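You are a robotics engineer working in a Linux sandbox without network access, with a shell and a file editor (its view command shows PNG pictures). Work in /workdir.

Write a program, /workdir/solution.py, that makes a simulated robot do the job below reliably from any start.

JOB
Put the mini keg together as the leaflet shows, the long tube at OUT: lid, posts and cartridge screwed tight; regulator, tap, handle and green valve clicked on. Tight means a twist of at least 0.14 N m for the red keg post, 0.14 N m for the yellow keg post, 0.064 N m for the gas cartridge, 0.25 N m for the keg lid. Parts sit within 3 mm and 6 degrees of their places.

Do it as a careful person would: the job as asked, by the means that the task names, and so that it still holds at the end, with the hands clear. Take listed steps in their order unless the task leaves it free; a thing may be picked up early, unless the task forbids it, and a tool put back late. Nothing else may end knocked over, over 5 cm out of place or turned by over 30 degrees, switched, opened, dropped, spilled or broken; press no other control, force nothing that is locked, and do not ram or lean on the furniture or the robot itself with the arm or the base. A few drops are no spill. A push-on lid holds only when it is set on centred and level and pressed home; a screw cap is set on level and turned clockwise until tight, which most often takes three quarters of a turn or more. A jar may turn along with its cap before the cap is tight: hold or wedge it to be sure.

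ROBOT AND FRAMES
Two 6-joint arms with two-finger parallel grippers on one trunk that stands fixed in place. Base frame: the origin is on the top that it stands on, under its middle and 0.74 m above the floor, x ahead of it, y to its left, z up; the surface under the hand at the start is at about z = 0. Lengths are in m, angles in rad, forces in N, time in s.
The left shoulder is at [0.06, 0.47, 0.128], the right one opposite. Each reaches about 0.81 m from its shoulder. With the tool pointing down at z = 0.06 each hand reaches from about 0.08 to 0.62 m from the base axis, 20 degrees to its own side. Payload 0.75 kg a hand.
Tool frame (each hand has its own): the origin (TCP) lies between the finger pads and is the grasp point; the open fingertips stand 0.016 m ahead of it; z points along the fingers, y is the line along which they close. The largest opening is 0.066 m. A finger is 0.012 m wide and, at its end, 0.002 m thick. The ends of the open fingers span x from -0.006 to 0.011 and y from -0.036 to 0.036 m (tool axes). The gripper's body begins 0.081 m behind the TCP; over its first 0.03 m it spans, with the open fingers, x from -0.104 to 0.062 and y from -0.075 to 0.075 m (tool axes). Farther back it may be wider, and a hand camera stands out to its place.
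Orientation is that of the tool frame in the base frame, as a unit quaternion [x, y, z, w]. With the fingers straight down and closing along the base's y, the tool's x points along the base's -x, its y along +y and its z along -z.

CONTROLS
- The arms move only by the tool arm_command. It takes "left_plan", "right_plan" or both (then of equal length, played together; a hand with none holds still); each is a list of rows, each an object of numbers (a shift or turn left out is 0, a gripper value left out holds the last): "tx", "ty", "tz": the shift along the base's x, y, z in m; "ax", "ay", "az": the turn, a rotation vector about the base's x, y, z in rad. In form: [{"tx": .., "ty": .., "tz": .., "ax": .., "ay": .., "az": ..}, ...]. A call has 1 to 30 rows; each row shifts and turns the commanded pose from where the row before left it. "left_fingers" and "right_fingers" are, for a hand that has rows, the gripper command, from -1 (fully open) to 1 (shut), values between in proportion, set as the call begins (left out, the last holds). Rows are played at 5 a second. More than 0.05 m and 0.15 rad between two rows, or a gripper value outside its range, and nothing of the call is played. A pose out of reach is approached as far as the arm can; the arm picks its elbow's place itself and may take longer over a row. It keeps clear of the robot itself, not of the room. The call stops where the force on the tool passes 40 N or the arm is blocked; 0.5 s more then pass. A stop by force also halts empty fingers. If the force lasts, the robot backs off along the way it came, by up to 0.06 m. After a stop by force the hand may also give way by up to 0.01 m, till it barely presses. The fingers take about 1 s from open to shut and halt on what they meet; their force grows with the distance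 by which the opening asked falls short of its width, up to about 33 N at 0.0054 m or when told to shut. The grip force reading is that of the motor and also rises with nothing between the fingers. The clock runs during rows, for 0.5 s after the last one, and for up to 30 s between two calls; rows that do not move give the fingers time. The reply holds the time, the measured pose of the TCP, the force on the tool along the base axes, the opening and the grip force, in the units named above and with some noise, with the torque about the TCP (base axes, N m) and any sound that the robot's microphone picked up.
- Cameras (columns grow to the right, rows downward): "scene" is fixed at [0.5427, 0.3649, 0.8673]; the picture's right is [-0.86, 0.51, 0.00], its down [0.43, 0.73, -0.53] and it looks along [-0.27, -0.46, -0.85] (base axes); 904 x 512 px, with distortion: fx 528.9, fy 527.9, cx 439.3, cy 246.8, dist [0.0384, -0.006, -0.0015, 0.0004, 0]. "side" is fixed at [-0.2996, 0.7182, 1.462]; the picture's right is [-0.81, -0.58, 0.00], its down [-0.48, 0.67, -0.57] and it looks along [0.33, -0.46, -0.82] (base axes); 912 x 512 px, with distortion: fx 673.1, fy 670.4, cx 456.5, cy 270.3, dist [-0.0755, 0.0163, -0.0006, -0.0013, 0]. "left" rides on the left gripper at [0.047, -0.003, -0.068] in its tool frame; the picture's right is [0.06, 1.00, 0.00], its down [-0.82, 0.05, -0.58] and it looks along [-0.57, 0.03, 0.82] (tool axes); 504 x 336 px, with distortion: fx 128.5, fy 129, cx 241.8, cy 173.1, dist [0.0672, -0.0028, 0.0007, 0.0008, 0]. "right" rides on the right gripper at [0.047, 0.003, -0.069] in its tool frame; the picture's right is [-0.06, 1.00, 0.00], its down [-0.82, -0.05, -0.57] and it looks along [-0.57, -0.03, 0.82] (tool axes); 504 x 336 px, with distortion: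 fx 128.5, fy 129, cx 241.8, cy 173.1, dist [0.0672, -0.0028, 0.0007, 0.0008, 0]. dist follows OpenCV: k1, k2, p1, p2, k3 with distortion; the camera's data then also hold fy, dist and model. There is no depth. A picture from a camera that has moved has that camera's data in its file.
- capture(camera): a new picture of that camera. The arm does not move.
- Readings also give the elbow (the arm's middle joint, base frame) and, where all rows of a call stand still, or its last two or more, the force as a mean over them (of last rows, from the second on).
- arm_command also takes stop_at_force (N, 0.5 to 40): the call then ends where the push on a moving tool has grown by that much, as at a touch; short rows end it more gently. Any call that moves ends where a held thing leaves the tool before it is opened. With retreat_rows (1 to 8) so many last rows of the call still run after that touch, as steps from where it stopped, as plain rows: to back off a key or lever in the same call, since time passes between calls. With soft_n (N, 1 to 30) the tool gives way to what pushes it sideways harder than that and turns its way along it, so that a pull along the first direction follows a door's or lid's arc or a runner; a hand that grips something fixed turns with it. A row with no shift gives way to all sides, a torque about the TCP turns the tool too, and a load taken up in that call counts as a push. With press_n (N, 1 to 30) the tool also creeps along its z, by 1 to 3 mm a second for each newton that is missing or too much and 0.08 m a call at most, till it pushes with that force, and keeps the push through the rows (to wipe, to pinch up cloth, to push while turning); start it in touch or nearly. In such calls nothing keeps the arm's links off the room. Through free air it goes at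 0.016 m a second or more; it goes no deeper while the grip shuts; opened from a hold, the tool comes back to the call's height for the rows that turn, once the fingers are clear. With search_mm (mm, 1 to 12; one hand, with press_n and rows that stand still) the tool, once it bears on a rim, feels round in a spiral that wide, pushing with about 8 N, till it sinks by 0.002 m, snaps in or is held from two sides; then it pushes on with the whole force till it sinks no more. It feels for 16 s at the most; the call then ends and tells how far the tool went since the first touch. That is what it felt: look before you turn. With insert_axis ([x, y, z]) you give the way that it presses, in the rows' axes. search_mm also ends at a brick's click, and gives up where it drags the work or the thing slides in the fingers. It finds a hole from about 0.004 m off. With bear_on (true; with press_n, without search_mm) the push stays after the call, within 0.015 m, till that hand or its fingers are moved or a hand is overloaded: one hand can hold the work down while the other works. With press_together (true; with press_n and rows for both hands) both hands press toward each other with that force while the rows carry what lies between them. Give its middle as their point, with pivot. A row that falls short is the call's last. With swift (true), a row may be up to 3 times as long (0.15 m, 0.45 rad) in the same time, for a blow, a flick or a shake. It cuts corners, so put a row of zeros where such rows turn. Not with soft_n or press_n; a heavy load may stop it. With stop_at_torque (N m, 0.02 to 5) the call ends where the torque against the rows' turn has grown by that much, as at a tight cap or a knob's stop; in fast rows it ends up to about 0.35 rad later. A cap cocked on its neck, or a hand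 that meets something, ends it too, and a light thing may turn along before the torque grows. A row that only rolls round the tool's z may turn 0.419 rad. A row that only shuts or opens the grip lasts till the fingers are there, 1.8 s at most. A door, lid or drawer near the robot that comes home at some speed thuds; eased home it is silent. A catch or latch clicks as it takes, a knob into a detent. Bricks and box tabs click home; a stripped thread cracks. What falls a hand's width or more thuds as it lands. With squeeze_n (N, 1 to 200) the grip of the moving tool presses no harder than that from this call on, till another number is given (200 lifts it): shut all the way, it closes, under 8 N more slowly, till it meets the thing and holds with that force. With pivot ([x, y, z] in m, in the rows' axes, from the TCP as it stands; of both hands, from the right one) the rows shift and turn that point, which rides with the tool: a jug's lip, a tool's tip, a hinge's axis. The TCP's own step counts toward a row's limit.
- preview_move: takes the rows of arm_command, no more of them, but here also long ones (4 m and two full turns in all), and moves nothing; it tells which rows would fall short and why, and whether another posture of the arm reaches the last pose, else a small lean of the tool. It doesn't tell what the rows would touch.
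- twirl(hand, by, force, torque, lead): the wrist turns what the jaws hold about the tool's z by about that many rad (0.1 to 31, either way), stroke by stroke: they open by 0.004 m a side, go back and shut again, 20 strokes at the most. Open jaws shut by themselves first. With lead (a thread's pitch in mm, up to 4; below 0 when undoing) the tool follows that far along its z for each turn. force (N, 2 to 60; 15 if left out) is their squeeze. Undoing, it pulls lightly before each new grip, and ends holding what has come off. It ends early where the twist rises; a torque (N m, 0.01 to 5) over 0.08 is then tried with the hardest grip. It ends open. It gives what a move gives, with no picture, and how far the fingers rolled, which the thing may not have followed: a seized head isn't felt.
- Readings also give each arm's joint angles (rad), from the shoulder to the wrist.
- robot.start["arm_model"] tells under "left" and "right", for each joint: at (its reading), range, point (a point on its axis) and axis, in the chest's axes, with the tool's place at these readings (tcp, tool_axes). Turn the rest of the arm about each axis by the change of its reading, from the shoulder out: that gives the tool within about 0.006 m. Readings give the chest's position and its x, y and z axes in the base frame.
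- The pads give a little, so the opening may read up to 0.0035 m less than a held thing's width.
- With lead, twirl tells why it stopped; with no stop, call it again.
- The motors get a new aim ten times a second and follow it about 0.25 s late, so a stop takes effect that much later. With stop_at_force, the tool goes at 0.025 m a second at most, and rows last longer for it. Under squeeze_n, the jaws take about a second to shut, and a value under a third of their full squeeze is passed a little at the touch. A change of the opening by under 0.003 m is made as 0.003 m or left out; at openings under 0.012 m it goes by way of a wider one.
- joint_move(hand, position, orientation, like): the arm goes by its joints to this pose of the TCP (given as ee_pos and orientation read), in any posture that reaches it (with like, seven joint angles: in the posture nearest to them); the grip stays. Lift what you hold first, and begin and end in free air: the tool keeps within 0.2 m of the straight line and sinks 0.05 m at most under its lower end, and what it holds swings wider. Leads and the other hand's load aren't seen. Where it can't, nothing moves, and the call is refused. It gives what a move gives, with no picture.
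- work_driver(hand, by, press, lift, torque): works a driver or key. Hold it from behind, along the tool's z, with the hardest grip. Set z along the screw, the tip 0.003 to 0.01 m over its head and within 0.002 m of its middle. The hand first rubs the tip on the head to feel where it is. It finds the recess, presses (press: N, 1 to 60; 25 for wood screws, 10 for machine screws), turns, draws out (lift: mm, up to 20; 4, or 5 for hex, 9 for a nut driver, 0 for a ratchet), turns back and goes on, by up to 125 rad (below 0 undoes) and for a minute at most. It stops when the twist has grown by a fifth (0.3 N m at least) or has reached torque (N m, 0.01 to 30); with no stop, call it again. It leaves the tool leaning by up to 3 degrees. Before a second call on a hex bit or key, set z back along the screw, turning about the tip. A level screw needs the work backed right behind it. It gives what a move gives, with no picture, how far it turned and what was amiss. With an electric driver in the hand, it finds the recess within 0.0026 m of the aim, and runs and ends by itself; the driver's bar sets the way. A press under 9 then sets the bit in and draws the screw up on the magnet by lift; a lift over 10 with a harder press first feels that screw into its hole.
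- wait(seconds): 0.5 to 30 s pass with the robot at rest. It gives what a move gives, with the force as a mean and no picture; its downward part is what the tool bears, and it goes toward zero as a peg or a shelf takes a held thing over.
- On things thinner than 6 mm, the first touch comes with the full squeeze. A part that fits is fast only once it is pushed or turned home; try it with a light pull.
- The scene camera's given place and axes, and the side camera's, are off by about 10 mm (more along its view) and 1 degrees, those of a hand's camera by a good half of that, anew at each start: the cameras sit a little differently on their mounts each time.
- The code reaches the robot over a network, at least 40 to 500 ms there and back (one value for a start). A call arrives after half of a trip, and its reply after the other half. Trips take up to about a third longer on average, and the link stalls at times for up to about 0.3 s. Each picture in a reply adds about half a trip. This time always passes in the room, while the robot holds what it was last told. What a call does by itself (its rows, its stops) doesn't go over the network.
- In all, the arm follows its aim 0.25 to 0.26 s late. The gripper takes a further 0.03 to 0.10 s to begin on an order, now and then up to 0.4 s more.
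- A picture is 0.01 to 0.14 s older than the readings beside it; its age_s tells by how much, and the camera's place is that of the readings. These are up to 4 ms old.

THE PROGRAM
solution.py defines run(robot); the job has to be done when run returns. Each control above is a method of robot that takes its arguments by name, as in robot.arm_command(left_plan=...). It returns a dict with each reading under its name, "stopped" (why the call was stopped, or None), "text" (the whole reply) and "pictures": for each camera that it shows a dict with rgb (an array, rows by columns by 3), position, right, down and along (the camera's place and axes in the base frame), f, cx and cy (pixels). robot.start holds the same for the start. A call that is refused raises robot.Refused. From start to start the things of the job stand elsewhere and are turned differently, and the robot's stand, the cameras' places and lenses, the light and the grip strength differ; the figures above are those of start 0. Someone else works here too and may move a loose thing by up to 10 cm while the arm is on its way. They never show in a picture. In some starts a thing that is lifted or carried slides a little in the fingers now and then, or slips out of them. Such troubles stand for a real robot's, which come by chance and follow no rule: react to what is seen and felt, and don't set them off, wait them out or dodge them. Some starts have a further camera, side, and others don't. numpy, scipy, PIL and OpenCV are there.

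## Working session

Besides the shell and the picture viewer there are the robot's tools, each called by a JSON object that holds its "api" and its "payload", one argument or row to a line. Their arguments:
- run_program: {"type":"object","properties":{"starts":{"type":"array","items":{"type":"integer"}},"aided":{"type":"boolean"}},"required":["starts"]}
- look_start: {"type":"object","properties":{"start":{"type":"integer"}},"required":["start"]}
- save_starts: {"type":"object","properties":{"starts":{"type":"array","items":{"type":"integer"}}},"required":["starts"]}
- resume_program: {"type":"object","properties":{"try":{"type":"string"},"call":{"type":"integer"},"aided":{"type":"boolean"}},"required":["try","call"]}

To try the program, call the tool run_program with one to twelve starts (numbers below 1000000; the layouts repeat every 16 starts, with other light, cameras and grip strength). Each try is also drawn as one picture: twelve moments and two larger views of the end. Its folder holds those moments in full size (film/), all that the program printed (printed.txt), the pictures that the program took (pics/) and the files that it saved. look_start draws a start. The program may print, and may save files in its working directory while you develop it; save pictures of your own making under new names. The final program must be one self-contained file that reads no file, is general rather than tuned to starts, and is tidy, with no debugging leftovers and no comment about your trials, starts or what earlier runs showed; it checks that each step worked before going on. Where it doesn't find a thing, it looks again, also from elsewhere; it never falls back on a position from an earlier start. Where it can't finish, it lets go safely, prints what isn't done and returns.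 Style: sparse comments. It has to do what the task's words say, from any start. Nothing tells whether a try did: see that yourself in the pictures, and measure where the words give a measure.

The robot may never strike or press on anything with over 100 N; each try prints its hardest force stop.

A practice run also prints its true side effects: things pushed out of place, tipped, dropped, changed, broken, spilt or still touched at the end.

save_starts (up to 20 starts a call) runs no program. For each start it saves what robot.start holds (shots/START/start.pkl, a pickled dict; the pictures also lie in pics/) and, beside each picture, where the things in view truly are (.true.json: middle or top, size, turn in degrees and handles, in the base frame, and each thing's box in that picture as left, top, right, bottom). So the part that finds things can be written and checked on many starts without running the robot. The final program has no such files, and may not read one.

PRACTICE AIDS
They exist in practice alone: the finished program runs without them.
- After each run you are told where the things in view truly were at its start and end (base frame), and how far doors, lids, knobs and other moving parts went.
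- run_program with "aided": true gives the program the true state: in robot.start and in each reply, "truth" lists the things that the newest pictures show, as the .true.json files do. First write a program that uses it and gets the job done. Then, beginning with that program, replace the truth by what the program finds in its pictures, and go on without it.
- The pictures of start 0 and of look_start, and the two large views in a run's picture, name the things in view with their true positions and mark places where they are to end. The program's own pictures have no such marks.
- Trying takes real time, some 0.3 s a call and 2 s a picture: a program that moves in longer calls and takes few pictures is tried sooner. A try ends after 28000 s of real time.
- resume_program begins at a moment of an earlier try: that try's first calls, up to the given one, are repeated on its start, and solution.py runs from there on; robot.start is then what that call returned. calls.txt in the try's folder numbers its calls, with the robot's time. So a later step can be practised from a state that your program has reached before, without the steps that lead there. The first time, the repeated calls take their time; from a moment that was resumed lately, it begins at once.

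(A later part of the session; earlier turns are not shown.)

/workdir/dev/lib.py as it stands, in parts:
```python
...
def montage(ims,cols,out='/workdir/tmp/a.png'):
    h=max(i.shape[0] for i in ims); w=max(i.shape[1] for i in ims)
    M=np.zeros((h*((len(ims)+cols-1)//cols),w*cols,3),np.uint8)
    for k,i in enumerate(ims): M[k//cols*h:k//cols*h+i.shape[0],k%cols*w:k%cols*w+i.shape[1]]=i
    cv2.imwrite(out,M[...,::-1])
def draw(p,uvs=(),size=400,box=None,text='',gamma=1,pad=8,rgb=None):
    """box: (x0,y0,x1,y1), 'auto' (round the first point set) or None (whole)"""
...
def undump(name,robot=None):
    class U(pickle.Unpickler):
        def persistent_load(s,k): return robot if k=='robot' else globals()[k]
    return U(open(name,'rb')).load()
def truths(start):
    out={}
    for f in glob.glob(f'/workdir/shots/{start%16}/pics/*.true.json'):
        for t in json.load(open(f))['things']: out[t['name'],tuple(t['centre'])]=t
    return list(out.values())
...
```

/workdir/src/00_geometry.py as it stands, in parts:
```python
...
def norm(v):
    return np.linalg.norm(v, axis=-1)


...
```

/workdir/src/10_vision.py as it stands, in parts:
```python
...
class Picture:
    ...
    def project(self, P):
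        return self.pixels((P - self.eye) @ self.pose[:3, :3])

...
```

```bash
cd /workdir; cat src/50_find.py src/60_survey.py; cat dev/lib.py solution.py
```

```text
# ---------------------------------------------------------------- finding things

WORK_LOW, WORK_HIGH = np.array([0.03, -0.62]), np.array([0.66, 0.36])
GAZE = unit(np.array([-0.27, 0., 1.]))


def tint(picture):
    """Per pixel: log brightness, redness and yellowness, each against the table's wood."""
    if 'tint' not in picture.cache:
        r, g, b = cv2.split(np.log(cv2.GaussianBlur(picture.rgb.astype(np.float32), (0, 0), 0.6) + 12))
        image = cv2.merge([(r + g + b) / 3, r - g, g - b])
        uv = picture.project(np.c_[grid(np.arange(0.05, 0.6, 0.01), np.arange(-0.6, 0.33, 0.01)),
                                   np.zeros(55 * 93)])
        wood = sample(image, uv[picture.shows(uv)])
        wood = wood[wood[:, 1] + wood[:, 2] > 0.3]
        picture.wood = np.median(wood, 0) if len(wood) > 50 else np.array([4.9, 0.28, 0.4])
        picture.cache['tint'] = image - picture.wood.astype(np.float32)
    return picture.cache['tint']


def ramp(value, zero, one):
    return np.clip((value - zero) / (one - zero), 0, 1)


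def peaks(score, count, apart):
    """Indices of the highest places of a map that lie apart by so many cells."""
    score, found = score.copy(), []
    for _ in range(count):
        i, j = np.unravel_index(score.argmax(), score.shape)
        found.append((i, j))
        score[max(i - apart, 0):i + apart + 1, max(j - apart, 0):j + apart + 1] = -np.inf
    return found


def disc_mean(image, inner, outer):
    r = norm(grid(span(outer, 1), span(outer, 1))).reshape(2 * round(outer) + 1, -1)
    kernel = ((r >= inner) & (r <= outer)).astype(np.float32)
    return cv2.filter2D(image.astype(np.float32), -1, kernel / kernel.sum())


def edges_of(kind, blockers=()):
    return lambda picture, T: edge_points(picture, kind.bodies, T, blockers)


def fit_keg(picture, T, reaches):
    return Fit([picture], edges_of(KEG), T, KEG.middle, np.repeat([0.01, 0.06], 3), reaches, slack=(0, 0))


def spot_keg(picture):
    """The keg in a picture whose camera may be some degrees off: by its deck, neck and labels."""
    xs, ys = np.arange(0.05, 0.65, 0.003), np.arange(-0.5, 0.35, 0.003)
    cells = np.c_[grid(xs, ys), np.full(len(xs) * len(ys), DECK * MM)].reshape(len(xs), -1, 3)
    uv = picture.project(cells)
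    light, red, yellow = np.moveaxis(sample(tint(picture), uv), -1, 0)
    grey = ramp(red + yellow, -0.2, -0.4) * ramp(light, -0.8, -0.3) * picture.shows(uv)
    hole = np.clip(disc_mean(light, 9, 14) - disc_mean(light, 0, 3.5), 0, 1.2)
    score = disc_mean(grey, 9, 24) - disc_mean(grey, 32, 38) + hole * picture.shows(uv) * 0.6
    yaws, scales = grid(np.arange(72) * 5 * DEG, np.arange(0.85, 1.2, 0.05)).T
    marks = np.vstack([(ring(4, 5) + LABEL * [side, 1, 0]) for side in (-1, 1)]
                      + [ring(1.5, 5) + [side * PORT_X, 0, 0] for side in (-1, 1)]) * MM
    fits = []
    for cell in peaks(score, 3, 12):
        spots = cells[cell] + carry(spin(yaws), marks) * scales[:, None, None]
        seen = sample(tint(picture), picture.project(spots)).reshape(-1, 4, 5, 3).mean(2)
        match = (np.minimum(seen[:, 0, 1], 0.3) * 3 + np.minimum(seen[:, 1, 2] - seen[:, 1, 1], 0.3)
                 - seen[:, 2:, 0].mean(1) * 0.5)
        k = match.argmax()
        for scale, yaw in grid(scales[k] * np.array([0.94, 1, 1.06]), yaws[k] + np.array([-3, 3]) * DEG):
            deck = picture.eye + (cells[cell] - picture.eye) / scale
            fits.append(fit_keg(picture, frame(turn(Z, yaw), deck - KEG.middle), (8, 6, 4, 3, 2)))
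    best = max(fits, key=lambda fit: fit.score)
    return max([fit_keg(picture, best.pose, (reach, 3, 2, 1.5)) for reach in (3, 6, 9)],
               key=lambda fit: fit.score)


def calibrate(arms, sights, keg):
    """Fits the arms' errors and the keg's place to (picture, fit) pairs of the keg."""
    doubt = np.r_[0.012, 0.02, 0.02, 0.05, 0.04, 0.07, 0.002, 0.002, [1.5 * MM] * 3,
                  [0.25 * MM] * 3, [0.003] * 3]
    doubt = np.r_[0.1, 0.1, 1., np.tile(doubt, len(arms))]
    seen = np.array([inverse(picture.pose) @ fit.alone for picture, fit in sights])
    angles = np.array([picture.q for picture, _ in sights])
    owner = np.array([arms.index(picture.arm) for picture, _ in sights])
    slack = np.diag(np.repeat([0.3 * MM, 0.003], 3) ** 2)
    roots = np.array([np.linalg.cholesky(np.linalg.inv(np.linalg.inv(fit.H + np.eye(6)) + slack)).T
                      for _, fit in sights])
    start = keg.pose

    def placed(x):
        return shift(x[0], x[1]) @ start @ spin(x[2])

    def misses(x):
        T, out = placed(x), np.zeros((len(sights), 6))
        for k, arm in enumerate(arms):
            errors, own = x[3 + 17 * k:20 + 17 * k], np.flatnonzero(owner == k)
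            for i, S in zip(own, arm.tool(angles[own], errors) @ arm.mount(errors) @ seen[own]):
                out[i] = roots[i] @ difference(T, S, carry(T, KEG.middle))
        return out

    x = np.concatenate([np.zeros(3)] + [arm.errors for arm in arms])
    for _ in range(8):
        miss = misses(x)
        weight = np.repeat(1 / np.sqrt(1 + (miss ** 2).sum(1) / 25), 6)
        J = np.stack([(misses(x + 1e-4 * d) - miss).ravel() / 1e-4 for d in np.diag(doubt)], 1)
        x = x - doubt * np.linalg.solve(J.T @ (J * weight[:, None]) + np.eye(len(x)),
                                        J.T @ (weight * miss.ravel()) + x / doubt)
    for k, arm in enumerate(arms):
        arm.errors = x[3 + 17 * k:20 + 17 * k]
    keg.pose = placed(x)
    return norm(misses(x))


def viewpoints(arm, point, distances, tilts, room=0.03, gaze=GAZE):
    """Joint angles and camera places from which the hand's camera looks at a point."""
    heading, tilt, distance = grid(np.arange(18) * 20 * DEG, np.array(tilts) * DEG, distances).T
    T = tool_frame(np.zeros(3), heading, tilt)
    eyes = point - T[:, :3, :3] @ gaze * distance[:, None]
    T[:, :3, 3] = eyes - T[:, :3, :3] @ arm.mount()[:3, 3]
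    q = arm.solve(T)
    keep = arm.reaches(q, 0.05)
    q, eyes = q[keep], eyes[keep]
    keep = arm.room(q) > room if len(q) else []
    return q[keep], eyes[keep]
# ---------------------------------------------------------------- getting to know the scene

def obstacle(name, *solids):
    return Thing(Kind(name, [], list(solids), (0, 0, 0)), np.eye(4))


def home_angles(arm):
    return np.array([arm.facing * 0.25, -0.45, 1.75, 0., 1.55, 0.])


def park(arm):
    if effort(arm.q, home_angles(arm)) > 0.3:
        arm.travel(home_angles(arm), rest=0)


def learn_mount(arm):
    for attempt in range(4):
        picture = arm.look()
        picture.free[:] = 1
        mount, score = find_mount(picture, arm.told_mount, arm.opening)
        if score > 0.7:
            arm.seen_mount = mount
            return
        arm.travel(home_angles(arm) + [0.3 * attempt * arm.facing, 0.2, -0.1, 0, 0, 0], rest=2)
    raise Trouble(f'the {arm.side} camera does not show its fingers')


def first_sight(arm, guesses):
    for x, y in guesses:
        q, _ = viewpoints(arm, np.array([x, y, DECK * MM]), (0.19, 0.22), range(-60, 31, 15))
        if len(q):
            arm.travel(q[np.argmin(effort(q, arm.q) + 4 * np.abs(q[:, 4] - 1.3))], rest=2)
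            picture = arm.look()
            fit = spot_keg(picture)
            if fit.score > 0.35 and fit.count > 150:
                return picture, fit
    raise Trouble('the keg was not found')


def learn_arm(world, arm, sights, keg, count=10):
    """Looks at the keg from postures that lie far apart and fits the arm's errors to that."""
    arms = world.arms[:world.arms.index(arm) + 1]
    own = [sights[-1][0].q]
    calibrate(arms, sights, keg)
    for k in range(count):
        q, _ = viewpoints(arm, keg.middle, (0.14, 0.17, 0.21), range(-75, 46, 15))
        novelty = effort(q[:, None], np.array(own)).min(1)
        arm.travel(q[np.argmax(np.minimum(novelty, 0.8 + 0.5 * k) - 0.25 * effort(q, arm.q))], rest=2)
        picture = arm.look()
        own.append(picture.q)
        fits = [fit_keg(picture, keg.pose, r) for r in ((8, 6, 4, 3, 2, 1.5), (4, 3, 2, 1.5))]
        fit = max(fits + [spot_keg(picture)] if k < 4 else fits, key=lambda fit: fit.score)
        if fit.score > 0.3:
            sights.append((picture, fit))
            calibrate(arms, sights, keg)
        picture.cache.clear()
    for k, (picture, _) in enumerate(sights):
        picture.arm.place_camera(picture)
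        sights[k] = picture, fit_keg(picture, keg.pose, (3, 2, 1.5))
        picture.cache.clear()
    return calibrate(arms, sights, keg)


def flat_pose(T):
    return frame(turn(Z, np.arctan2(T[1, 0], T[0, 0])), T[:3, 3] * [1, 1, 0])


def get_ready(world):
    unknown = obstacle('unseen', box((0, -700, 0), (700, 700, 140)), box((480, -700, 0), (700, 700, 300)))
    world.things.append(unknown)
    for arm in world.arms:
        learn_mount(arm)
    park(world.arms[1])
    sights, keg = [], None
    for arm in world.arms:
        guesses = [keg.middle[:2]] * 2 if keg else [(0.3, -0.1), (0.3, -0.3), (0.3, 0.05)]
        sights.append(first_sight(arm, guesses))
        if keg is None:
            keg = Thing(KEG, flat_pose(sights[0][1].pose))
            world.things.append(keg)
        miss = learn_arm(world, arm, sights, keg)
        print(arm.side, miss.round(1), arm.errors * 1e3, [round(f.score, 2) for _, f in sights])
        park(arm)
    return keg, sights, unknown
"""loads the concatenated sources as this module's namespace, plus drawing helpers"""
import os
os.environ.setdefault('OPENBLAS_NUM_THREADS','1')
import glob, pickle, json, time, sys
for _f in sorted(glob.glob('/workdir/src/*.py')): exec(compile(open(_f).read(),_f,'exec'))
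np.set_printoptions(precision=4, suppress=True, linewidth=170)
def montage(ims,cols,out='/workdir/tmp/a.png'):
    h=max(i.shape[0] for i in ims); w=max(i.shape[1] for i in ims)
    M=np.zeros((h*((len(ims)+cols-1)//cols),w*cols,3),np.uint8)
    for k,i in enumerate(ims): M[k//cols*h:k//cols*h+i.shape[0],k%cols*w:k%cols*w+i.shape[1]]=i
    cv2.imwrite(out,M[...,::-1])
def draw(p,uvs=(),size=400,box=None,text='',gamma=1,pad=8,rgb=None):
    """box: (x0,y0,x1,y1), 'auto' (round the first point set) or None (whole)"""
    rgb=p.rgb if rgb is None else rgb
    if isinstance(box,str):
        if len(uvs[0]): lo,hi=uvs[0].min(0),uvs[0].max(0); r=(hi-lo).max()/2+pad; c=(lo+hi)/2; box=np.r_[c-r,c+r]
        else: box=None
    if box is None: box=(0,0,rgb.shape[1],rgb.shape[0])
    s=size/(box[2]-box[0]); A=np.array([[s,0,-box[0]*s],[0,s,-box[1]*s]],float)
    im=cv2.warpAffine(rgb,A,(size,int((box[3]-box[1])*s+.5)),flags=cv2.INTER_CUBIC)
    if gamma!=1: im=(255*(im/255.)**gamma).astype(np.uint8)
    for uv,col in zip(uvs,[(0,255,0),(255,0,255),(0,255,255),(0,0,255),(255,255,0)]*9):
        for u in np.reshape(uv,(-1,2)): cv2.circle(im,tuple(np.round(np.clip((u-box[:2])*s,-999,9999)*16).astype(int)),13,col,-1,cv2.LINE_AA,4)
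    if text: cv2.putText(im,text,(3,13),0,.45,(0,0,0),3); cv2.putText(im,text,(3,13),0,.45,(255,255,255),1)
    return im
def oldpic(f):
    d=pickle.load(open(f[:-4]+'.pkl','rb')); d['rgb']=cv2.imread(f)[...,::-1].copy(); p=Picture(d); p.state=d['state']; p.truth=d['truth']; return p
class Tape:
    """records every reply for replay"""
    def __init__(s,robot):
        s.robot=robot; s.start=robot.start; s.Refused=robot.Refused; s.n=0; s.f=open('tape.pkl','wb'); pickle.dump(('start',{},robot.start),s.f); s.t0=time.time()
    def __getattr__(s,name):
        if name.startswith('__'): raise AttributeError(name)
        def call(**k):
            s.n+=1
            try: r=getattr(s.robot,name)(**k)
            except s.Refused as e:
                print('REFUSED',name,e); pickle.dump((name,k,{'refused':str(e)}),s.f); raise
            lean=dict(r); lean['pictures']={c:{**p,'rgb':cv2.imencode('.png',p['rgb'])[1]} for c,p in (r.get('pictures') or {}).items()}
            pickle.dump((name,k,lean),s.f); s.f.flush(); s.last=r
            if r.get('truth'): s.truth=r['truth']
            if r.get('stopped'): print('  [stop]',s.n,name,r['stopped'])
            return r
        return call
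def tape(run):
    f=open(f'{run}/tape.pkl','rb'); out=[]
    while True:
        try: out.append(pickle.load(f))
        except Exception: return out
def unpack(r):
    r=dict(r); r['pictures']={c:{**p,'rgb':cv2.imdecode(p['rgb'],1)} for c,p in r['pictures'].items()}; return r
class Replay:
    class Refused(Exception): pass
    def __init__(s,run,n=0): s.T=tape(run); s.start=s.T[0][2]; s.n=n
    def __getattr__(s,name):
        if name.startswith('__'): raise AttributeError(name)
        def call(**k):
            s.n+=1; n,_,r=s.T[s.n]
            assert n==name,(s.n,n,name)
            if 'refused' in r: raise s.Refused(r['refused'])
            if r.get('truth'): s.truth=r['truth']
            return unpack(r)
        return call
class _P(pickle.Pickler):
    def persistent_id(s,o):
        if isinstance(o,(Tape,Replay)): return 'robot'
        if isinstance(o,Kind):
            for k,v in globals().items():
                if v is o: return k
    def reducer_override(s,o):
        if isinstance(o,Picture):
            d={k:v for k,v in o.__dict__.items() if k not in('cache','rgb','free')}
            return _pic,(cv2.imencode('.png',o.rgb)[1],cv2.imencode('.png',o.free)[1]),d
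        return NotImplemented
def _pic(rgb,free):
    p=Picture.__new__(Picture); p.rgb=cv2.imdecode(rgb,1); p.free=cv2.imdecode(free,0); p.cache={}; return p
def dump(o,name): _P(open(name,'wb')).dump(o)
def undump(name,robot=None):
    class U(pickle.Unpickler):
        def persistent_load(s,k): return robot if k=='robot' else globals()[k]
    return U(open(name,'rb')).load()
def truths(start):
    out={}
    for f in glob.glob(f'/workdir/shots/{start%16}/pics/*.true.json'):
        for t in json.load(open(f))['things']: out[t['name'],tuple(t['centre'])]=t
    return list(out.values())
def start_no(): return int(os.getcwd().split('start')[-1].split('_')[0])
import sys; sys.path.insert(0,'/workdir/dev')
from lib import *
def run(robot):
    robot=Tape(robot); w=World(robot); t0=time.process_time()
    keg,sights,unknown=get_ready(w)
    print('keg',keg.pose[:2,3],w.reading['clock'],time.process_time()-t0,time.time()-robot.t0)
    for a in w.arms: print(a.sag*1e3,a.friction*1e3)
    tr=[t for t in truths(start_no()) if abs(t['centre'][1])<.6 and t['centre'][1]<.33 and t['name']!='mini keg']
    pics=[]; close=[]
    for arm in w.arms:
        pts=[(.15,-.3),(.33,-.45),(.5,-.45),(.48,-.22),(.3,-.25),(.15,-.08)] if arm.side=='right' else [(.17,.22),(.33,.25),(.5,.22),(.48,.03),(.3,.1),(.15,.03)]
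        for x,y in pts:
            q,e=viewpoints(arm,np.array([x,y,0]),(.28,.31),(-30,-15,0,15,30))
            if not len(q): print('no view',x,y); continue
            k=np.argmin(effort(q,arm.q)*.02+norm(e[:,:2]-[x,y])); arm.travel(q[k],rest=2); pics.append(arm.look())
        park(arm)
    w.things.remove(unknown); w.things.append(obstacle('leaflet',box((490,-330,0),(700,230,300)),box((100,330,0),(700,700,130)),box((330,0,0),(480,260,30))))
    for t in tr:
        c=np.array(t['centre'])*1e3; w.things.append(obstacle(t['name'],drum(np.linalg.norm(t['size'])*500 if t['tilt']>30 else np.hypot(*t['size'][:2])*500,0,t['foot_top_z'][1]*1e3,shift(*c[:2]*MM))))
    for arm in w.arms:
        mine=[t for t in tr if (t['centre'][1]>-.03)==(arm.side=='left') and 'block' not in t['name']]
        for t in sorted(mine,key=lambda t:np.arctan2(t['centre'][1]-arm.shoulder[1],t['centre'][0])):
            c=np.array(t['centre']); c[2]=max(c[2],t['foot_top_z'][1]-.025); seen=[]
            q,e=viewpoints(arm,c,(.11,.14,.18),(-45,-30,-15,0,15,30,45),room=.015,gaze=unit(np.array([-.35,0,1])))
            for k in range(3 if len(q) else 0):
                nov=np.min([angle_between(e-c,s-c) for s in seen],0) if seen else -angle_between(e-c,UP)
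                j=np.argmax(np.minimum(nov,.9)-.12*effort(q,arm.q)-8*norm(e-c)); seen.append(e[j])
                try: arm.travel(q[j],rest=2)
                except Trouble as err: print(t['name'],err); continue
                p=arm.look(); p.subject=t; close.append(p)
        park(arm)
    print(w.reading['clock'],time.process_time()-t0,time.time()-robot.t0)
    for a in w.arms: print(a.sag*1e3,a.friction*1e3)
    dump(dict(w=w,keg=keg,sights=sights,pics=pics,close=close),'state.pkl')
```

```bash
cd /workdir; cat tmp/t.py; python3 tmp/t.py | head -80; ls start0/pics shots/1/pics; cat shots/1/pics/000_scene.true.json | head -60
```

```text
import json, glob, collections
T=collections.defaultdict(list)
for i in range(16):
    seen=set()
    for f in glob.glob(f'shots/{i}/pics/*.true.json'):
        for t in json.load(open(f))['things']:
            k=(t['name'],tuple(t['centre']))
            if k in seen: continue
            seen.add(k); T[t['name']].append((i,t))
for n,l in T.items():
    if 'jar' in n or 'plug' in n or 'lead' in n: continue
    print(n,l[0][1]['size'], set(k for _,t in l for k in t))
    print('  '+' | '.join(f"{i}: {t['centre'][0]:.3f} {t['centre'][1]:.3f} {t['centre'][2]:.3f} y{t['yaw']:.0f} t{t['tilt']}" for i,t in l))
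print(list(T))
mini keg [0.176, 0.176, 0.126] {'centre', 'tilt', 'size', 'name', 'foot_top_z', 'box', 'yaw'}
  0: 0.326 -0.062 0.063 y-90 t0 | 1: 0.416 -0.153 0.063 y-97 t0 | 2: 0.327 -0.052 0.063 y-87 t0 | 3: 0.317 -0.113 0.063 y-94 t0 | 4: 0.275 -0.119 0.063 y-89 t0 | 5: 0.290 -0.089 0.063 y-89 t0 | 6: 0.349 -0.107 0.063 y-88 t0 | 7: 0.274 -0.083 0.063 y-166 t0 | 8: 0.298 -0.060 0.063 y-90 t0 | 9: 0.346 -0.119 0.063 y-94 t0 | 10: 0.414 -0.109 0.063 y-166 t0 | 11: 0.241 -0.024 0.063 y-88 t0 | 12: 0.298 -0.081 0.063 y-86 t0 | 13: 0.318 -0.063 0.063 y-95 t0 | 14: 0.359 -0.065 0.063 y-94 t0 | 15: 0.248 -0.072 0.063 y-92 t0
short dip tube [0.014, 0.014, 0.036] {'centre', 'tilt', 'size', 'name', 'foot_top_z', 'box', 'yaw'}
  0: 0.519 0.190 0.018 y-118 t0 | 1: 0.435 0.191 0.018 y60 t0 | 2: 0.402 0.200 0.022 y-95 t0 | 3: 0.280 0.110 0.018 y163 t0 | 4: 0.265 0.059 0.018 y92 t0 | 5: 0.460 0.174 0.018 y94 t0 | 6: 0.303 0.155 0.018 y-27 t0 | 7: 0.278 0.226 0.018 y-1 t0 | 8: 0.382 0.252 0.018 y178 t0 | 9: 0.581 0.184 0.018 y-46 t0 | 10: 0.461 0.139 0.018 y143 t0 | 11: 0.437 0.281 0.018 y-116 t0 | 12: 0.458 0.220 0.018 y59 t0 | 13: 0.283 0.162 0.018 y46 t0 | 14: 0.385 0.188 0.018 y47 t0 | 15: 0.460 0.155 0.018 y-142 t0
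long dip tube [0.014, 0.014, 0.106] {'centre', 'tilt', 'size', 'name', 'foot_top_z', 'box', 'yaw'}
  0: 0.419 0.212 0.057 y-100 t0 | 1: 0.456 0.121 0.057 y-88 t0 | 2: 0.405 0.236 0.057 y-95 t0 | 3: 0.432 0.136 0.057 y-103 t0 | 4: 0.422 0.062 0.057 y-95 t0 | 5: 0.398 0.198 0.057 y-93 t0 | 6: 0.455 0.134 0.057 y-91 t0 | 7: 0.408 0.211 0.057 y-87 t0 | 8: 0.398 0.204 0.057 y-90 t0 | 9: 0.407 0.160 0.057 y-83 t0 | 10: 0.422 0.167 0.057 y-84 t0 | 11: 0.425 0.147 0.057 y-82 t0 | 12: 0.398 0.204 0.057 y-90 t0 | 13: 0.401 0.218 0.057 y-76 t0 | 14: 0.418 0.199 0.057 y-82 t0 | 15: 0.398 0.204 0.057 y-90 t0
poppet valve [0.01, 0.01, 0.025] {'centre', 'tilt', 'size', 'name', 'foot_top_z', 'box', 'yaw'}
  0: 0.361 0.274 0.013 y-21 t0 | 0: 0.138 0.190 0.013 y131 t0 | 1: 0.391 0.016 0.013 y36 t0 | 1: 0.236 -0.015 0.013 y-91 t0 | 2: 0.484 0.227 0.013 y-59 t0 | 2: 0.417 0.299 0.013 y-62 t0 | 3: 0.466 -0.128 0.013 y-83 t0 | 3: 0.186 -0.099 0.013 y108 t0 | 4: 0.348 0.068 0.013 y28 t0 | 4: 0.355 -0.274 0.013 y34 t0 | 5: 0.149 0.125 0.013 y27 t0 | 5: 0.471 0.050 0.013 y-68 t0 | 6: 0.223 0.139 0.013 y0 t0 | 6: 0.492 -0.205 0.013 y148 t0 | 7: 0.430 0.240 0.013 y-162 t0 | 7: 0.428 -0.240 0.013 y77 t0 | 8: 0.455 0.159 0.013 y-173 t0 | 8: 0.220 0.249 0.013 y-154 t0 | 9: 0.465 0.015 0.013 y80 t0 | 9: 0.489 0.092 0.013 y123 t0 | 10: 0.212 0.024 0.013 y-109 t0 | 10: 0.521 0.205 0.013 y97 t0 | 11: 0.221 0.209 0.013 y-86 t0 | 11: 0.205 -0.158 0.013 y-30 t0 | 12: 0.218 0.080 0.013 y-25 t0 | 12: 0.451 -0.035 0.013 y174 t0 | 13: 0.233 0.094 0.013 y-20 t0 | 13: 0.446 -0.078 0.013 y-179 t0 | 14: 0.301 0.254 0.013 y-11 t0 | 14: 0.482 -0.076 0.013 y-92 t0 | 15: 0.180 0.230 0.013 y-83 t0 | 15: 0.308 0.172 0.013 y102 t0
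lid gasket [0.054, 0.054, 0.006] {'centre', 'tilt', 'size', 'name', 'foot_top_z', 'box', 'yaw'}
  0: 0.328 -0.399 0.003 y13 t0 | 1: 0.250 -0.453 0.003 y2 t0 | 2: 0.131 -0.066 0.003 y152 t0 | 3: 0.206 -0.301 0.003 y92 t0 | 4: 0.419 -0.117 0.003 y-6 t0 | 5: 0.108 -0.062 0.003 y71 t0 | 6: 0.522 -0.428 0.003 y-64 t0 | 7: 0.109 -0.243 0.003 y162 t0 | 8: 0.111 -0.182 0.003 y105 t0 | 9: 0.187 -0.392 0.003 y-43 t0 | 10: 0.136 -0.211 0.003 y-19 t0 | 11: 0.473 -0.394 0.003 y156 t0 | 12: 0.096 -0.011 0.003 y-47 t0 | 13: 0.248 -0.366 0.003 y140 t0 | 14: 0.387 -0.244 0.003 y150 t0 | 15: 0.353 -0.227 0.003 y103 t0
keg lid [0.054, 0.054, 0.014] {'centre', 'tilt', 'size', 'name', 'foot_top_z', 'box', 'yaw'}
  0: 0.258 -0.274 0.007 y99 t0 | 1: 0.427 -0.377 0.007 y-68 t0 | 2: 0.212 -0.377 0.007 y72 t0 | 3: 0.160 -0.206 0.007 y101 t0 | 4: 0.276 -0.360 0.007 y94 t0 | 5: 0.359 -0.278 0.007 y-23 t0 | 6: 0.342 -0.308 0.007 y9 t0 | 7: 0.228 -0.303 0.007 y-94 t0 | 8: 0.403 -0.304 0.007 y-91 t0 | 9: 0.357 -0.401 0.007 y29 t0 | 10: 0.387 -0.280 0.007 y-95 t0 | 11: 0.316 -0.223 0.007 y72 t0 | 12: 0.258 -0.364 0.007 y163 t0 | 13: 0.248 -0.274 0.007 y-65 t0 | 14: 0.417 -0.410 0.007 y-178 t0 | 15: 0.164 -0.278 0.007 y-158 t0
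relief valve [0.018, 0.018, 0.022] {'centre', 'tilt', 'size', 'name', 'foot_top_z', 'box', 'yaw'}
  0: 0.459 -0.069 0.009 y28 t90 | 1: 0.236 -0.357 0.009 y27 t90 | 2: 0.165 -0.061 0.010 y6 t64 | 3: 0.457 -0.027 0.009 y93 t90 | 4: 0.471 -0.145 0.009 y-13 t90 | 5: 0.330 -0.394 0.009 y99 t90 | 6: 0.395 -0.435 0.009 y71 t90 | 7: 0.457 -0.106 0.009 y-90 t90 | 8: 0.420 -0.031 0.009 y125 t90 | 9: 0.172 -0.233 0.009 y41 t90 | 10: 0.518 0.054 0.009 y97 t90 | 11: 0.460 -0.277 0.009 y141 t90 | 12: 0.439 -0.096 0.009 y-148 t90 | 13: 0.242 -0.377 0.010 y9 t97 | 14: 0.221 -0.036 0.009 y94 t90 | 15: 0.455 -0.123 0.009 y18 t90
red keg post [0.026, 0.026, 0.033] {'centre', 'tilt', 'size', 'name', 'foot_top_z', 'box', 'yaw'}
  0: 0.312 0.104 0.013 y-96 t90 | 1: 0.332 0.032 0.013 y-79 t90 | 2: 0.314 0.124 0.013 y-9 t90 | 3: 0.226 0.022 0.013 y-103 t90 | 4: 0.287 0.012 0.017 y-78 t0 | 5: 0.308 0.065 0.013 y-126 t90 | 6: 0.363 0.064 0.013 y130 t90 | 7: 0.298 0.090 0.013 y16 t90 | 8: 0.330 0.116 0.013 y-22 t90 | 9: 0.333 0.022 0.013 y-84 t90 | 10: 0.234 -0.023 0.013 y-170 t90 | 11: 0.281 0.166 0.013 y104 t90 | 12: 0.334 0.071 0.013 y52 t90 | 13: 0.303 0.072 0.013 y150 t90 | 14: 0.297 0.070 0.013 y15 t90 | 15: 0.183 0.049 0.013 y3 t90
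yellow keg post [0.026, 0.026, 0.033] {'centre', 'tilt', 'size', 'name', 'foot_top_z', 'box', 'yaw'}
  0: 0.283 -0.195 0.013 y162 t90 | 1: 0.264 -0.262 0.013 y52 t90 | 2: 0.218 -0.297 0.013 y-42 t90 | 3: 0.226 -0.238 0.017 y-84 t0 | 4: 0.129 -0.141 0.013 y-153 t90 | 5: 0.140 -0.176 0.013 y-102 t90 | 6: 0.176 -0.190 0.013 y10 t90 | 7: 0.129 -0.066 0.013 y-179 t90 | 8: 0.175 -0.091 0.013 y109 t90 | 9: 0.128 -0.176 0.013 y-39 t90 | 10: 0.243 -0.176 0.013 y-149 t90 | 11: 0.338 -0.153 0.017 y-104 t0 | 12: 0.302 -0.293 0.013 y-144 t90 | 13: 0.115 -0.102 0.013 y20 t90 | 14: 0.197 -0.254 0.013 y-89 t90 | 15: 0.270 -0.271 0.013 y22 t90
gas regulator [0.03, 0.037, 0.047] {'centre', 'tilt', 'size', 'name', 'foot_top_z', 'box', 'yaw'}
  0: 0.173 0.004 0.014 y138 t99 | 1: 0.144 -0.169 0.014 y154 t99 | 2: 0.286 0.196 0.014 y42 t99 | 3: 0.308 0.170 0.014 y111 t99 | 4: 0.537 0.115 0.014 y-112 t99 | 5: 0.228 0.071 0.014 y-120 t99 | 6: 0.200 -0.115 0.014 y-63 t99 | 7: 0.143 0.264 0.014 y-63 t99 | 8: 0.279 0.265 0.014 y32 t99 | 9: 0.186 -0.081 0.014 y-7 t99 | 10: 0.150 -0.110 0.014 y-83 t99 | 11: 0.406 0.220 0.014 y36 t99 | 12: 0.295 0.208 0.014 y91 t99 | 13: 0.161 0.046 0.014 y111 t99 | 14: 0.166 -0.016 0.014 y-99 t99 | 15: 0.304 0.117 0.014 y133 t99
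tap coupler [0.03, 0.065, 0.041] {'centre', 'tilt', 'size', 'name', 'foot_top_z', 'box', 'yaw'}
  0: 0.175 -0.092 0.010 y-13 t98 | 1: 0.487 -0.521 0.010 y20 t98 | 2: 0.448 -0.326 0.010 y19 t98 | 3: 0.384 -0.427 0.010 y64 t98 | 4: 0.173 -0.357 0.010 y-161 t98 | 5: 0.182 -0.318 0.010 y-8 t98 | 6: 0.256 -0.387 0.010 y-140 t98 | 7: 0.301 -0.416 0.010 y-17 t98 | 8: 0.401 -0.401 0.010 y-153 t98 | 9: 0.455 -0.466 0.010 y-3 t98 | 10: 0.382 -0.420 0.010 y-51 t98 | 11: 0.108 -0.259 0.010 y141 t98 | 12: 0.363 -0.314 0.010 y-120 t98 | 13: 0.527 -0.349 0.010 y-15 t98 | 14: 0.227 -0.395 0.010 y11 t98 | 15: 0.387 -0.316 0.010 y-138 t98
tap handle [0.024, 0.024, 0.05] {'centre', 'tilt', 'size', 'name', 'foot_top_z', 'box', 'yaw'}
  0: 0.356 -0.291 0.011 y-148 t87 | 1: 0.267 -0.125 0.011 y-136 t87 | 2: 0.181 -0.199 0.011 y-108 t87 | 3: 0.307 -0.278 0.011 y-15 t87 | 4: 0.296 -0.453 0.011 y177 t87 | 5: 0.443 -0.097 0.011 y-3 t87 | 6: 0.423 -0.330 0.011 y-46 t87 | 7: 0.342 -0.303 0.011 y130 t87 | 8: 0.234 -0.264 0.011 y-38 t87 | 9: 0.496 -0.144 0.011 y-32 t87 | 10: 0.243 -0.362 0.011 y-40 t87 | 11: 0.444 -0.136 0.011 y176 t87 | 12: 0.116 -0.318 0.011 y-93 t87 | 13: 0.131 -0.243 0.011 y114 t87 | 14: 0.225 -0.163 0.011 y84 t87 | 15: 0.393 -0.037 0.011 y-9 t87
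gas cartridge [0.018, 0.018, 0.064] {'centre', 'tilt', 'size', 'name', 'foot_top_z', 'box', 'yaw'}
  0: 0.253 0.101 0.036 y-80 t0 | 1: 0.325 0.113 0.036 y-60 t0 | 2: 0.110 0.173 0.009 y35 t90 | 3: 0.130 0.068 0.009 y-84 t90 | 4: 0.128 -0.037 0.009 y179 t90 | 5: 0.153 0.051 0.036 y-123 t0 | 6: 0.152 -0.023 0.009 y-37 t90 | 7: 0.163 0.066 0.009 y168 t90 | 8: 0.132 0.214 0.009 y161 t90 | 9: 0.115 0.087 0.009 y-164 t90 | 10: 0.175 0.091 0.009 y-77 t90 | 11: 0.179 0.153 0.036 y-101 t0 | 12: 0.288 0.132 0.009 y22 t90 | 13: 0.212 0.235 0.009 y-64 t90 | 14: 0.308 0.135 0.009 y-114 t90 | 15: 0.141 0.105 0.009 y-169 t90
cartridge block [0.05, 0.05, 0.03] {'centre', 'tilt', 'size', 'name', 'foot_top_z', 'box', 'yaw'}
  0: 0.253 0.101 0.015 y-80 t0 | 2: 0.218 0.150 0.015 y-90 t0 | 5: 0.153 0.051 0.015 y-123 t0 | 7: 0.218 0.150 0.015 y-90 t0 | 8: 0.218 0.150 0.015 y-90 t0 | 15: 0.218 0.150 0.015 y-90 t0
valve block [0.044, 0.044, 0.016] {'centre', 'tilt', 'size', 'name', 'foot_top_z', 'box', 'yaw'}
  0: 0.428 -0.200 0.008 y-90 t0 | 11: 0.428 -0.200 0.008 y-90 t0
tube block [0.15, 0.06, 0.022] {'centre', 'tilt', 'size', 'name', 'foot_top_z', 'box', 'yaw'}
  2: 0.400 0.182 0.011 y-95 t0 | 5: 0.395 0.144 0.011 y-93 t0 | 7: 0.412 0.157 0.011 y-87 t0 | 8: 0.398 0.150 0.011 y-90 t0 | 11: 0.432 0.094 0.011 y-82 t0 | 15: 0.398 0.150 0.011 y-90 t0
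['mini keg', 'short dip tube', 'long dip tube', 'poppet valve', 'lid gasket', 'keg lid', 'relief valve', 'red keg post', 'yellow keg post', 'gas regulator', 'tap coupler', 'tap handle', 'gas cartridge', 'cartridge block', 'valve block', 'pear brew jar', 'berry brew jar', 'tube block', 'white plug', 'red plug']
shots/1/pics:
000_left.json
000_left.png
000_left.true.json
000_right.json
000_right.png
000_right.true.json
000_scene.json
000_scene.png
000_scene.true.json
000_side.json
000_side.png
000_side.true.json

start0/pics:
000_left.json
000_left.png
000_right.json
000_right.png
000_scene.json
000_scene.png
000_side.json
000_side.png
{"time_s": 0.0, "things": [{"name": "mini keg", "centre": [0.416, -0.153, 0.063], "size": [0.176, 0.176, 0.126], "yaw": -97.0, "tilt": 0, "foot_top_z": [0.0, 0.126], "box": [423, 218, 523, 327]}, {"name": "short dip tube", "centre": [0.435, 0.191, 0.018], "size": [0.014, 0.014, 0.036], "yaw": 60.0, "tilt": 0, "foot_top_z": [0.0, 0.036], "box": [316, 381, 325, 390]}, {"name": "long dip tube", "centre": [0.456, 0.121, 0.057], "size": [0.014, 0.014, 0.106], "yaw": -88.0, "tilt": 0, "foot_top_z": [0.004, 0.11], "box": [336, 315, 348, 361]}, {"name": "poppet valve", "centre": [0.391, 0.016, 0.013], "size": [0.01, 0.01, 0.025], "yaw": 36.0, "tilt": 0, "foot_top_z": [0.0, 0.025], "box": [416, 339, 423, 353]}, {"name": "poppet valve", "centre": [0.236, -0.015, 0.013], "size": [0.01, 0.01, 0.025], "yaw": -91.0, "tilt": 0, "foot_top_z": [0.0, 0.025], "box": [504, 374, 511, 387]}, {"name": "lid gasket", "centre": [0.25, -0.453, 0.003], "size": [0.054, 0.054, 0.006], "yaw": 2.0, "tilt": 0, "foot_top_z": [0.0, 0.006], "box": [619, 243, 647, 263]}, {"name": "keg lid", "centre": [0.427, -0.377, 0.007], "size": [0.054, 0.054, 0.014], "yaw": -68.0, "tilt": 0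, "foot_top_z": [0.0, 0.014], "box": [521, 224, 549, 245]}, {"name": "relief valve", "centre": [0.236, -0.357, 0.009], "size": [0.018, 0.018, 0.022], "yaw": 27.0, "tilt": 90, "foot_top_z": [0.0, 0.018], "box": [609, 272, 622, 283]}, {"name": "red keg post", "centre": [0.332, 0.032, 0.013], "size": [0.026, 0.026, 0.033], "yaw": -79.0, "tilt": 90, "foot_top_z": [0.0, 0.026], "box": [428, 358, 450, 381]}, {"name": "yellow keg post", "centre": [0.264, -0.262, 0.013], "size": [0.026, 0.026, 0.033], "yaw": 52.0, "tilt": 90, "foot_top_z": [0.0, 0.026], "box": [565, 286, 587, 302]}, {"name": "gas regulator", "centre": [0.144, -0.169, 0.014], "size": [0.03, 0.037, 0.047], "yaw": 154.0, "tilt": 99, "foot_top_z": [-0.006, 0.035], "box": [591, 340, 627, 365]}, {"name": "tap coupler", "centre": [0.487, -0.521, 0.01], "size": [0.03, 0.065, 0.041], "yaw": 20.0, "tilt": 98, "foot_top_z": [-0.015, 0.035], "box": [536, 184, 567, 202]}, {"name": "tap handle", "centre": [0.267, -0.125, 0.011], "size": [0.024, 0.024, 0.05], "yaw": -136.0, "tilt": 87, "foot_top_z": [-0.002, 0.024], "box": [515, 328, 546, 342]}, {"name": "gas cartridge", "centre": [0.325, 0.113, 0.036], "size": [0.018, 0.018, 0.064], "yaw": -60.0, "tilt": 0, "foot_top_z": [0.004, 0.068], "box": [403, 373, 416, 398]}, {"name": "pear brew jar", "centre": [0.482, 0.482, 0.061], "size": [0.072, 0.072, 0.095], "yaw": -90.0, "tilt": 0, "foot_top_z": [0.013, 0.108], "box": [80, 443, 157, 517]}, {"name": "berry brew jar", "centre": [0.482, 0.6, 0.061], "size": [0.072, 0.072, 0.095], "yaw": -90.0, "tilt": 0, "foot_top_z": [0.013, 0.108], "box": [-4, 509, 37, 518]}]}
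```

View /workdir/start0/pics/000_scene.png

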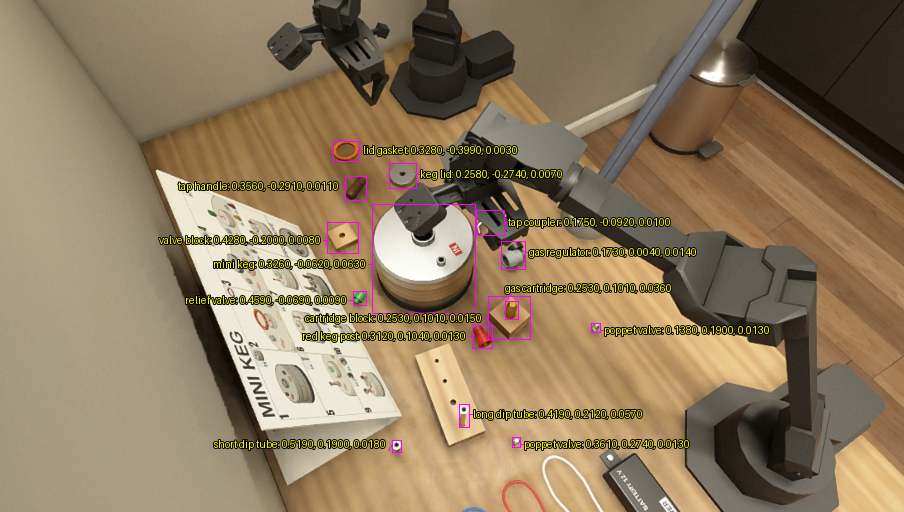

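```bash
cd /workdir; cat > tmp/v1.py <<'E'
import sys; sys.path.insert(0,'/workdir/dev')
from lib import *
for s in (1,4,7,11):
    S=undump(f'runs/009_start{s}/state.pkl')
    print(s,[(p.subject['name'][:9],p.arm.side[0]) for p in S['close']])
    if s==int(sys.argv[1]):
        ims=[]
        for p in S['close']:
            c=np.array(p.subject['centre']); uv=p.project(c); r=128.5*0.045/norm(p.eye-c)
            ims.append(draw(p,[uv],200,np.r_[uv-r,uv+r],p.subject['name']))
        montage(ims,8)
        montage([draw(p,[p.project(np.array([t['centre'] for t in truths(s)]))],504) for p in S['pics']],3,'tmp/b.png')
E
python3 tmp/v1.py 7
```

```text
1 [('tap coupl', 'r'), ('tap coupl', 'r'), ('tap coupl', 'r'), ('lid gaske', 'r'), ('lid gaske', 'r'), ('lid gaske', 'r'), ('keg lid', 'r'), ('keg lid', 'r'), ('keg lid', 'r'), ('relief va', 'r'), ('relief va', 'r'), ('relief va', 'r'), ('yellow ke', 'r'), ('yellow ke', 'r'), ('yellow ke', 'r'), ('tap handl', 'r'), ('tap handl', 'r'), ('tap handl', 'r'), ('gas regul', 'r'), ('gas regul', 'r'), ('gas regul', 'r'), ('poppet va', 'l'), ('poppet va', 'l'), ('poppet va', 'l'), ('red keg p', 'l'), ('red keg p', 'l'), ('red keg p', 'l'), ('poppet va', 'l'), ('poppet va', 'l'), ('poppet va', 'l'), ('gas cartr', 'l'), ('gas cartr', 'l'), ('gas cartr', 'l'), ('long dip ', 'l'), ('long dip ', 'l'), ('long dip ', 'l'), ('short dip', 'l'), ('short dip', 'l'), ('short dip', 'l')]
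4 [('tap handl', 'r'), ('tap handl', 'r'), ('tap handl', 'r'), ('keg lid', 'r'), ('keg lid', 'r'), ('keg lid', 'r'), ('poppet va', 'r'), ('poppet va', 'r'), ('poppet va', 'r'), ('tap coupl', 'r'), ('tap coupl', 'r'), ('tap coupl', 'r'), ('relief va', 'r'), ('relief va', 'r'), ('relief va', 'r'), ('lid gaske', 'r'), ('yellow ke', 'r'), ('yellow ke', 'r'), ('yellow ke', 'r'), ('gas cartr', 'r'), ('gas cartr', 'r'), ('red keg p', 'l'), ('red keg p', 'l'), ('red keg p', 'l'), ('short dip', 'l'), ('short dip', 'l'), ('short dip', 'l'), ('poppet va', 'l'), ('poppet va', 'l'), ('poppet va', 'l'), ('long dip ', 'l')]
7 [('tap coupl', 'r'), ('tap coupl', 'r'), ('tap coupl', 'r'), ('tap handl', 'r'), ('tap handl', 'r'), ('tap handl', 'r'), ('poppet va', 'r'), ('poppet va', 'r'), ('poppet va', 'r'), ('keg lid', 'r'), ('keg lid', 'r'), ('keg lid', 'r'), ('relief va', 'r'), ('relief va', 'r'), ('lid gaske', 'r'), ('lid gaske', 'r'), ('lid gaske', 'r'), ('yellow ke', 'r'), ('yellow ke', 'r'), ('yellow ke', 'r'), ('gas cartr', 'l'), ('gas cartr', 'l'), ('gas cartr', 'l'), ('gas regul', 'l'), ('gas regul', 'l'), ('gas regul', 'l'), ('red keg p', 'l'), ('red keg p', 'l'), ('red keg p', 'l'), ('short dip', 'l'), ('short dip', 'l'), ('short dip', 'l'), ('long dip ', 'l'), ('long dip ', 'l'), ('long dip ', 'l'), ('poppet va', 'l')]
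11 [('lid gaske', 'r'), ('lid gaske', 'r'), ('lid gaske', 'r'), ('relief va', 'r'), ('relief va', 'r'), ('tap handl', 'r'), ('tap handl', 'r'), ('tap handl', 'r'), ('keg lid', 'r'), ('keg lid', 'r'), ('keg lid', 'r'), ('yellow ke', 'r'), ('yellow ke', 'r'), ('yellow ke', 'r'), ('poppet va', 'r'), ('poppet va', 'r'), ('poppet va', 'r'), ('tap coupl', 'r'), ('tap coupl', 'r'), ('tap coupl', 'r'), ('gas cartr', 'l'), ('poppet va', 'l'), ('poppet va', 'l'), ('poppet va', 'l'), ('red keg p', 'l'), ('red keg p', 'l'), ('red keg p', 'l'), ('long dip ', 'l'), ('long dip ', 'l'), ('gas regul', 'l'), ('gas regul', 'l'), ('gas regul', 'l'), ('short dip', 'l'), ('short dip', 'l')]
```

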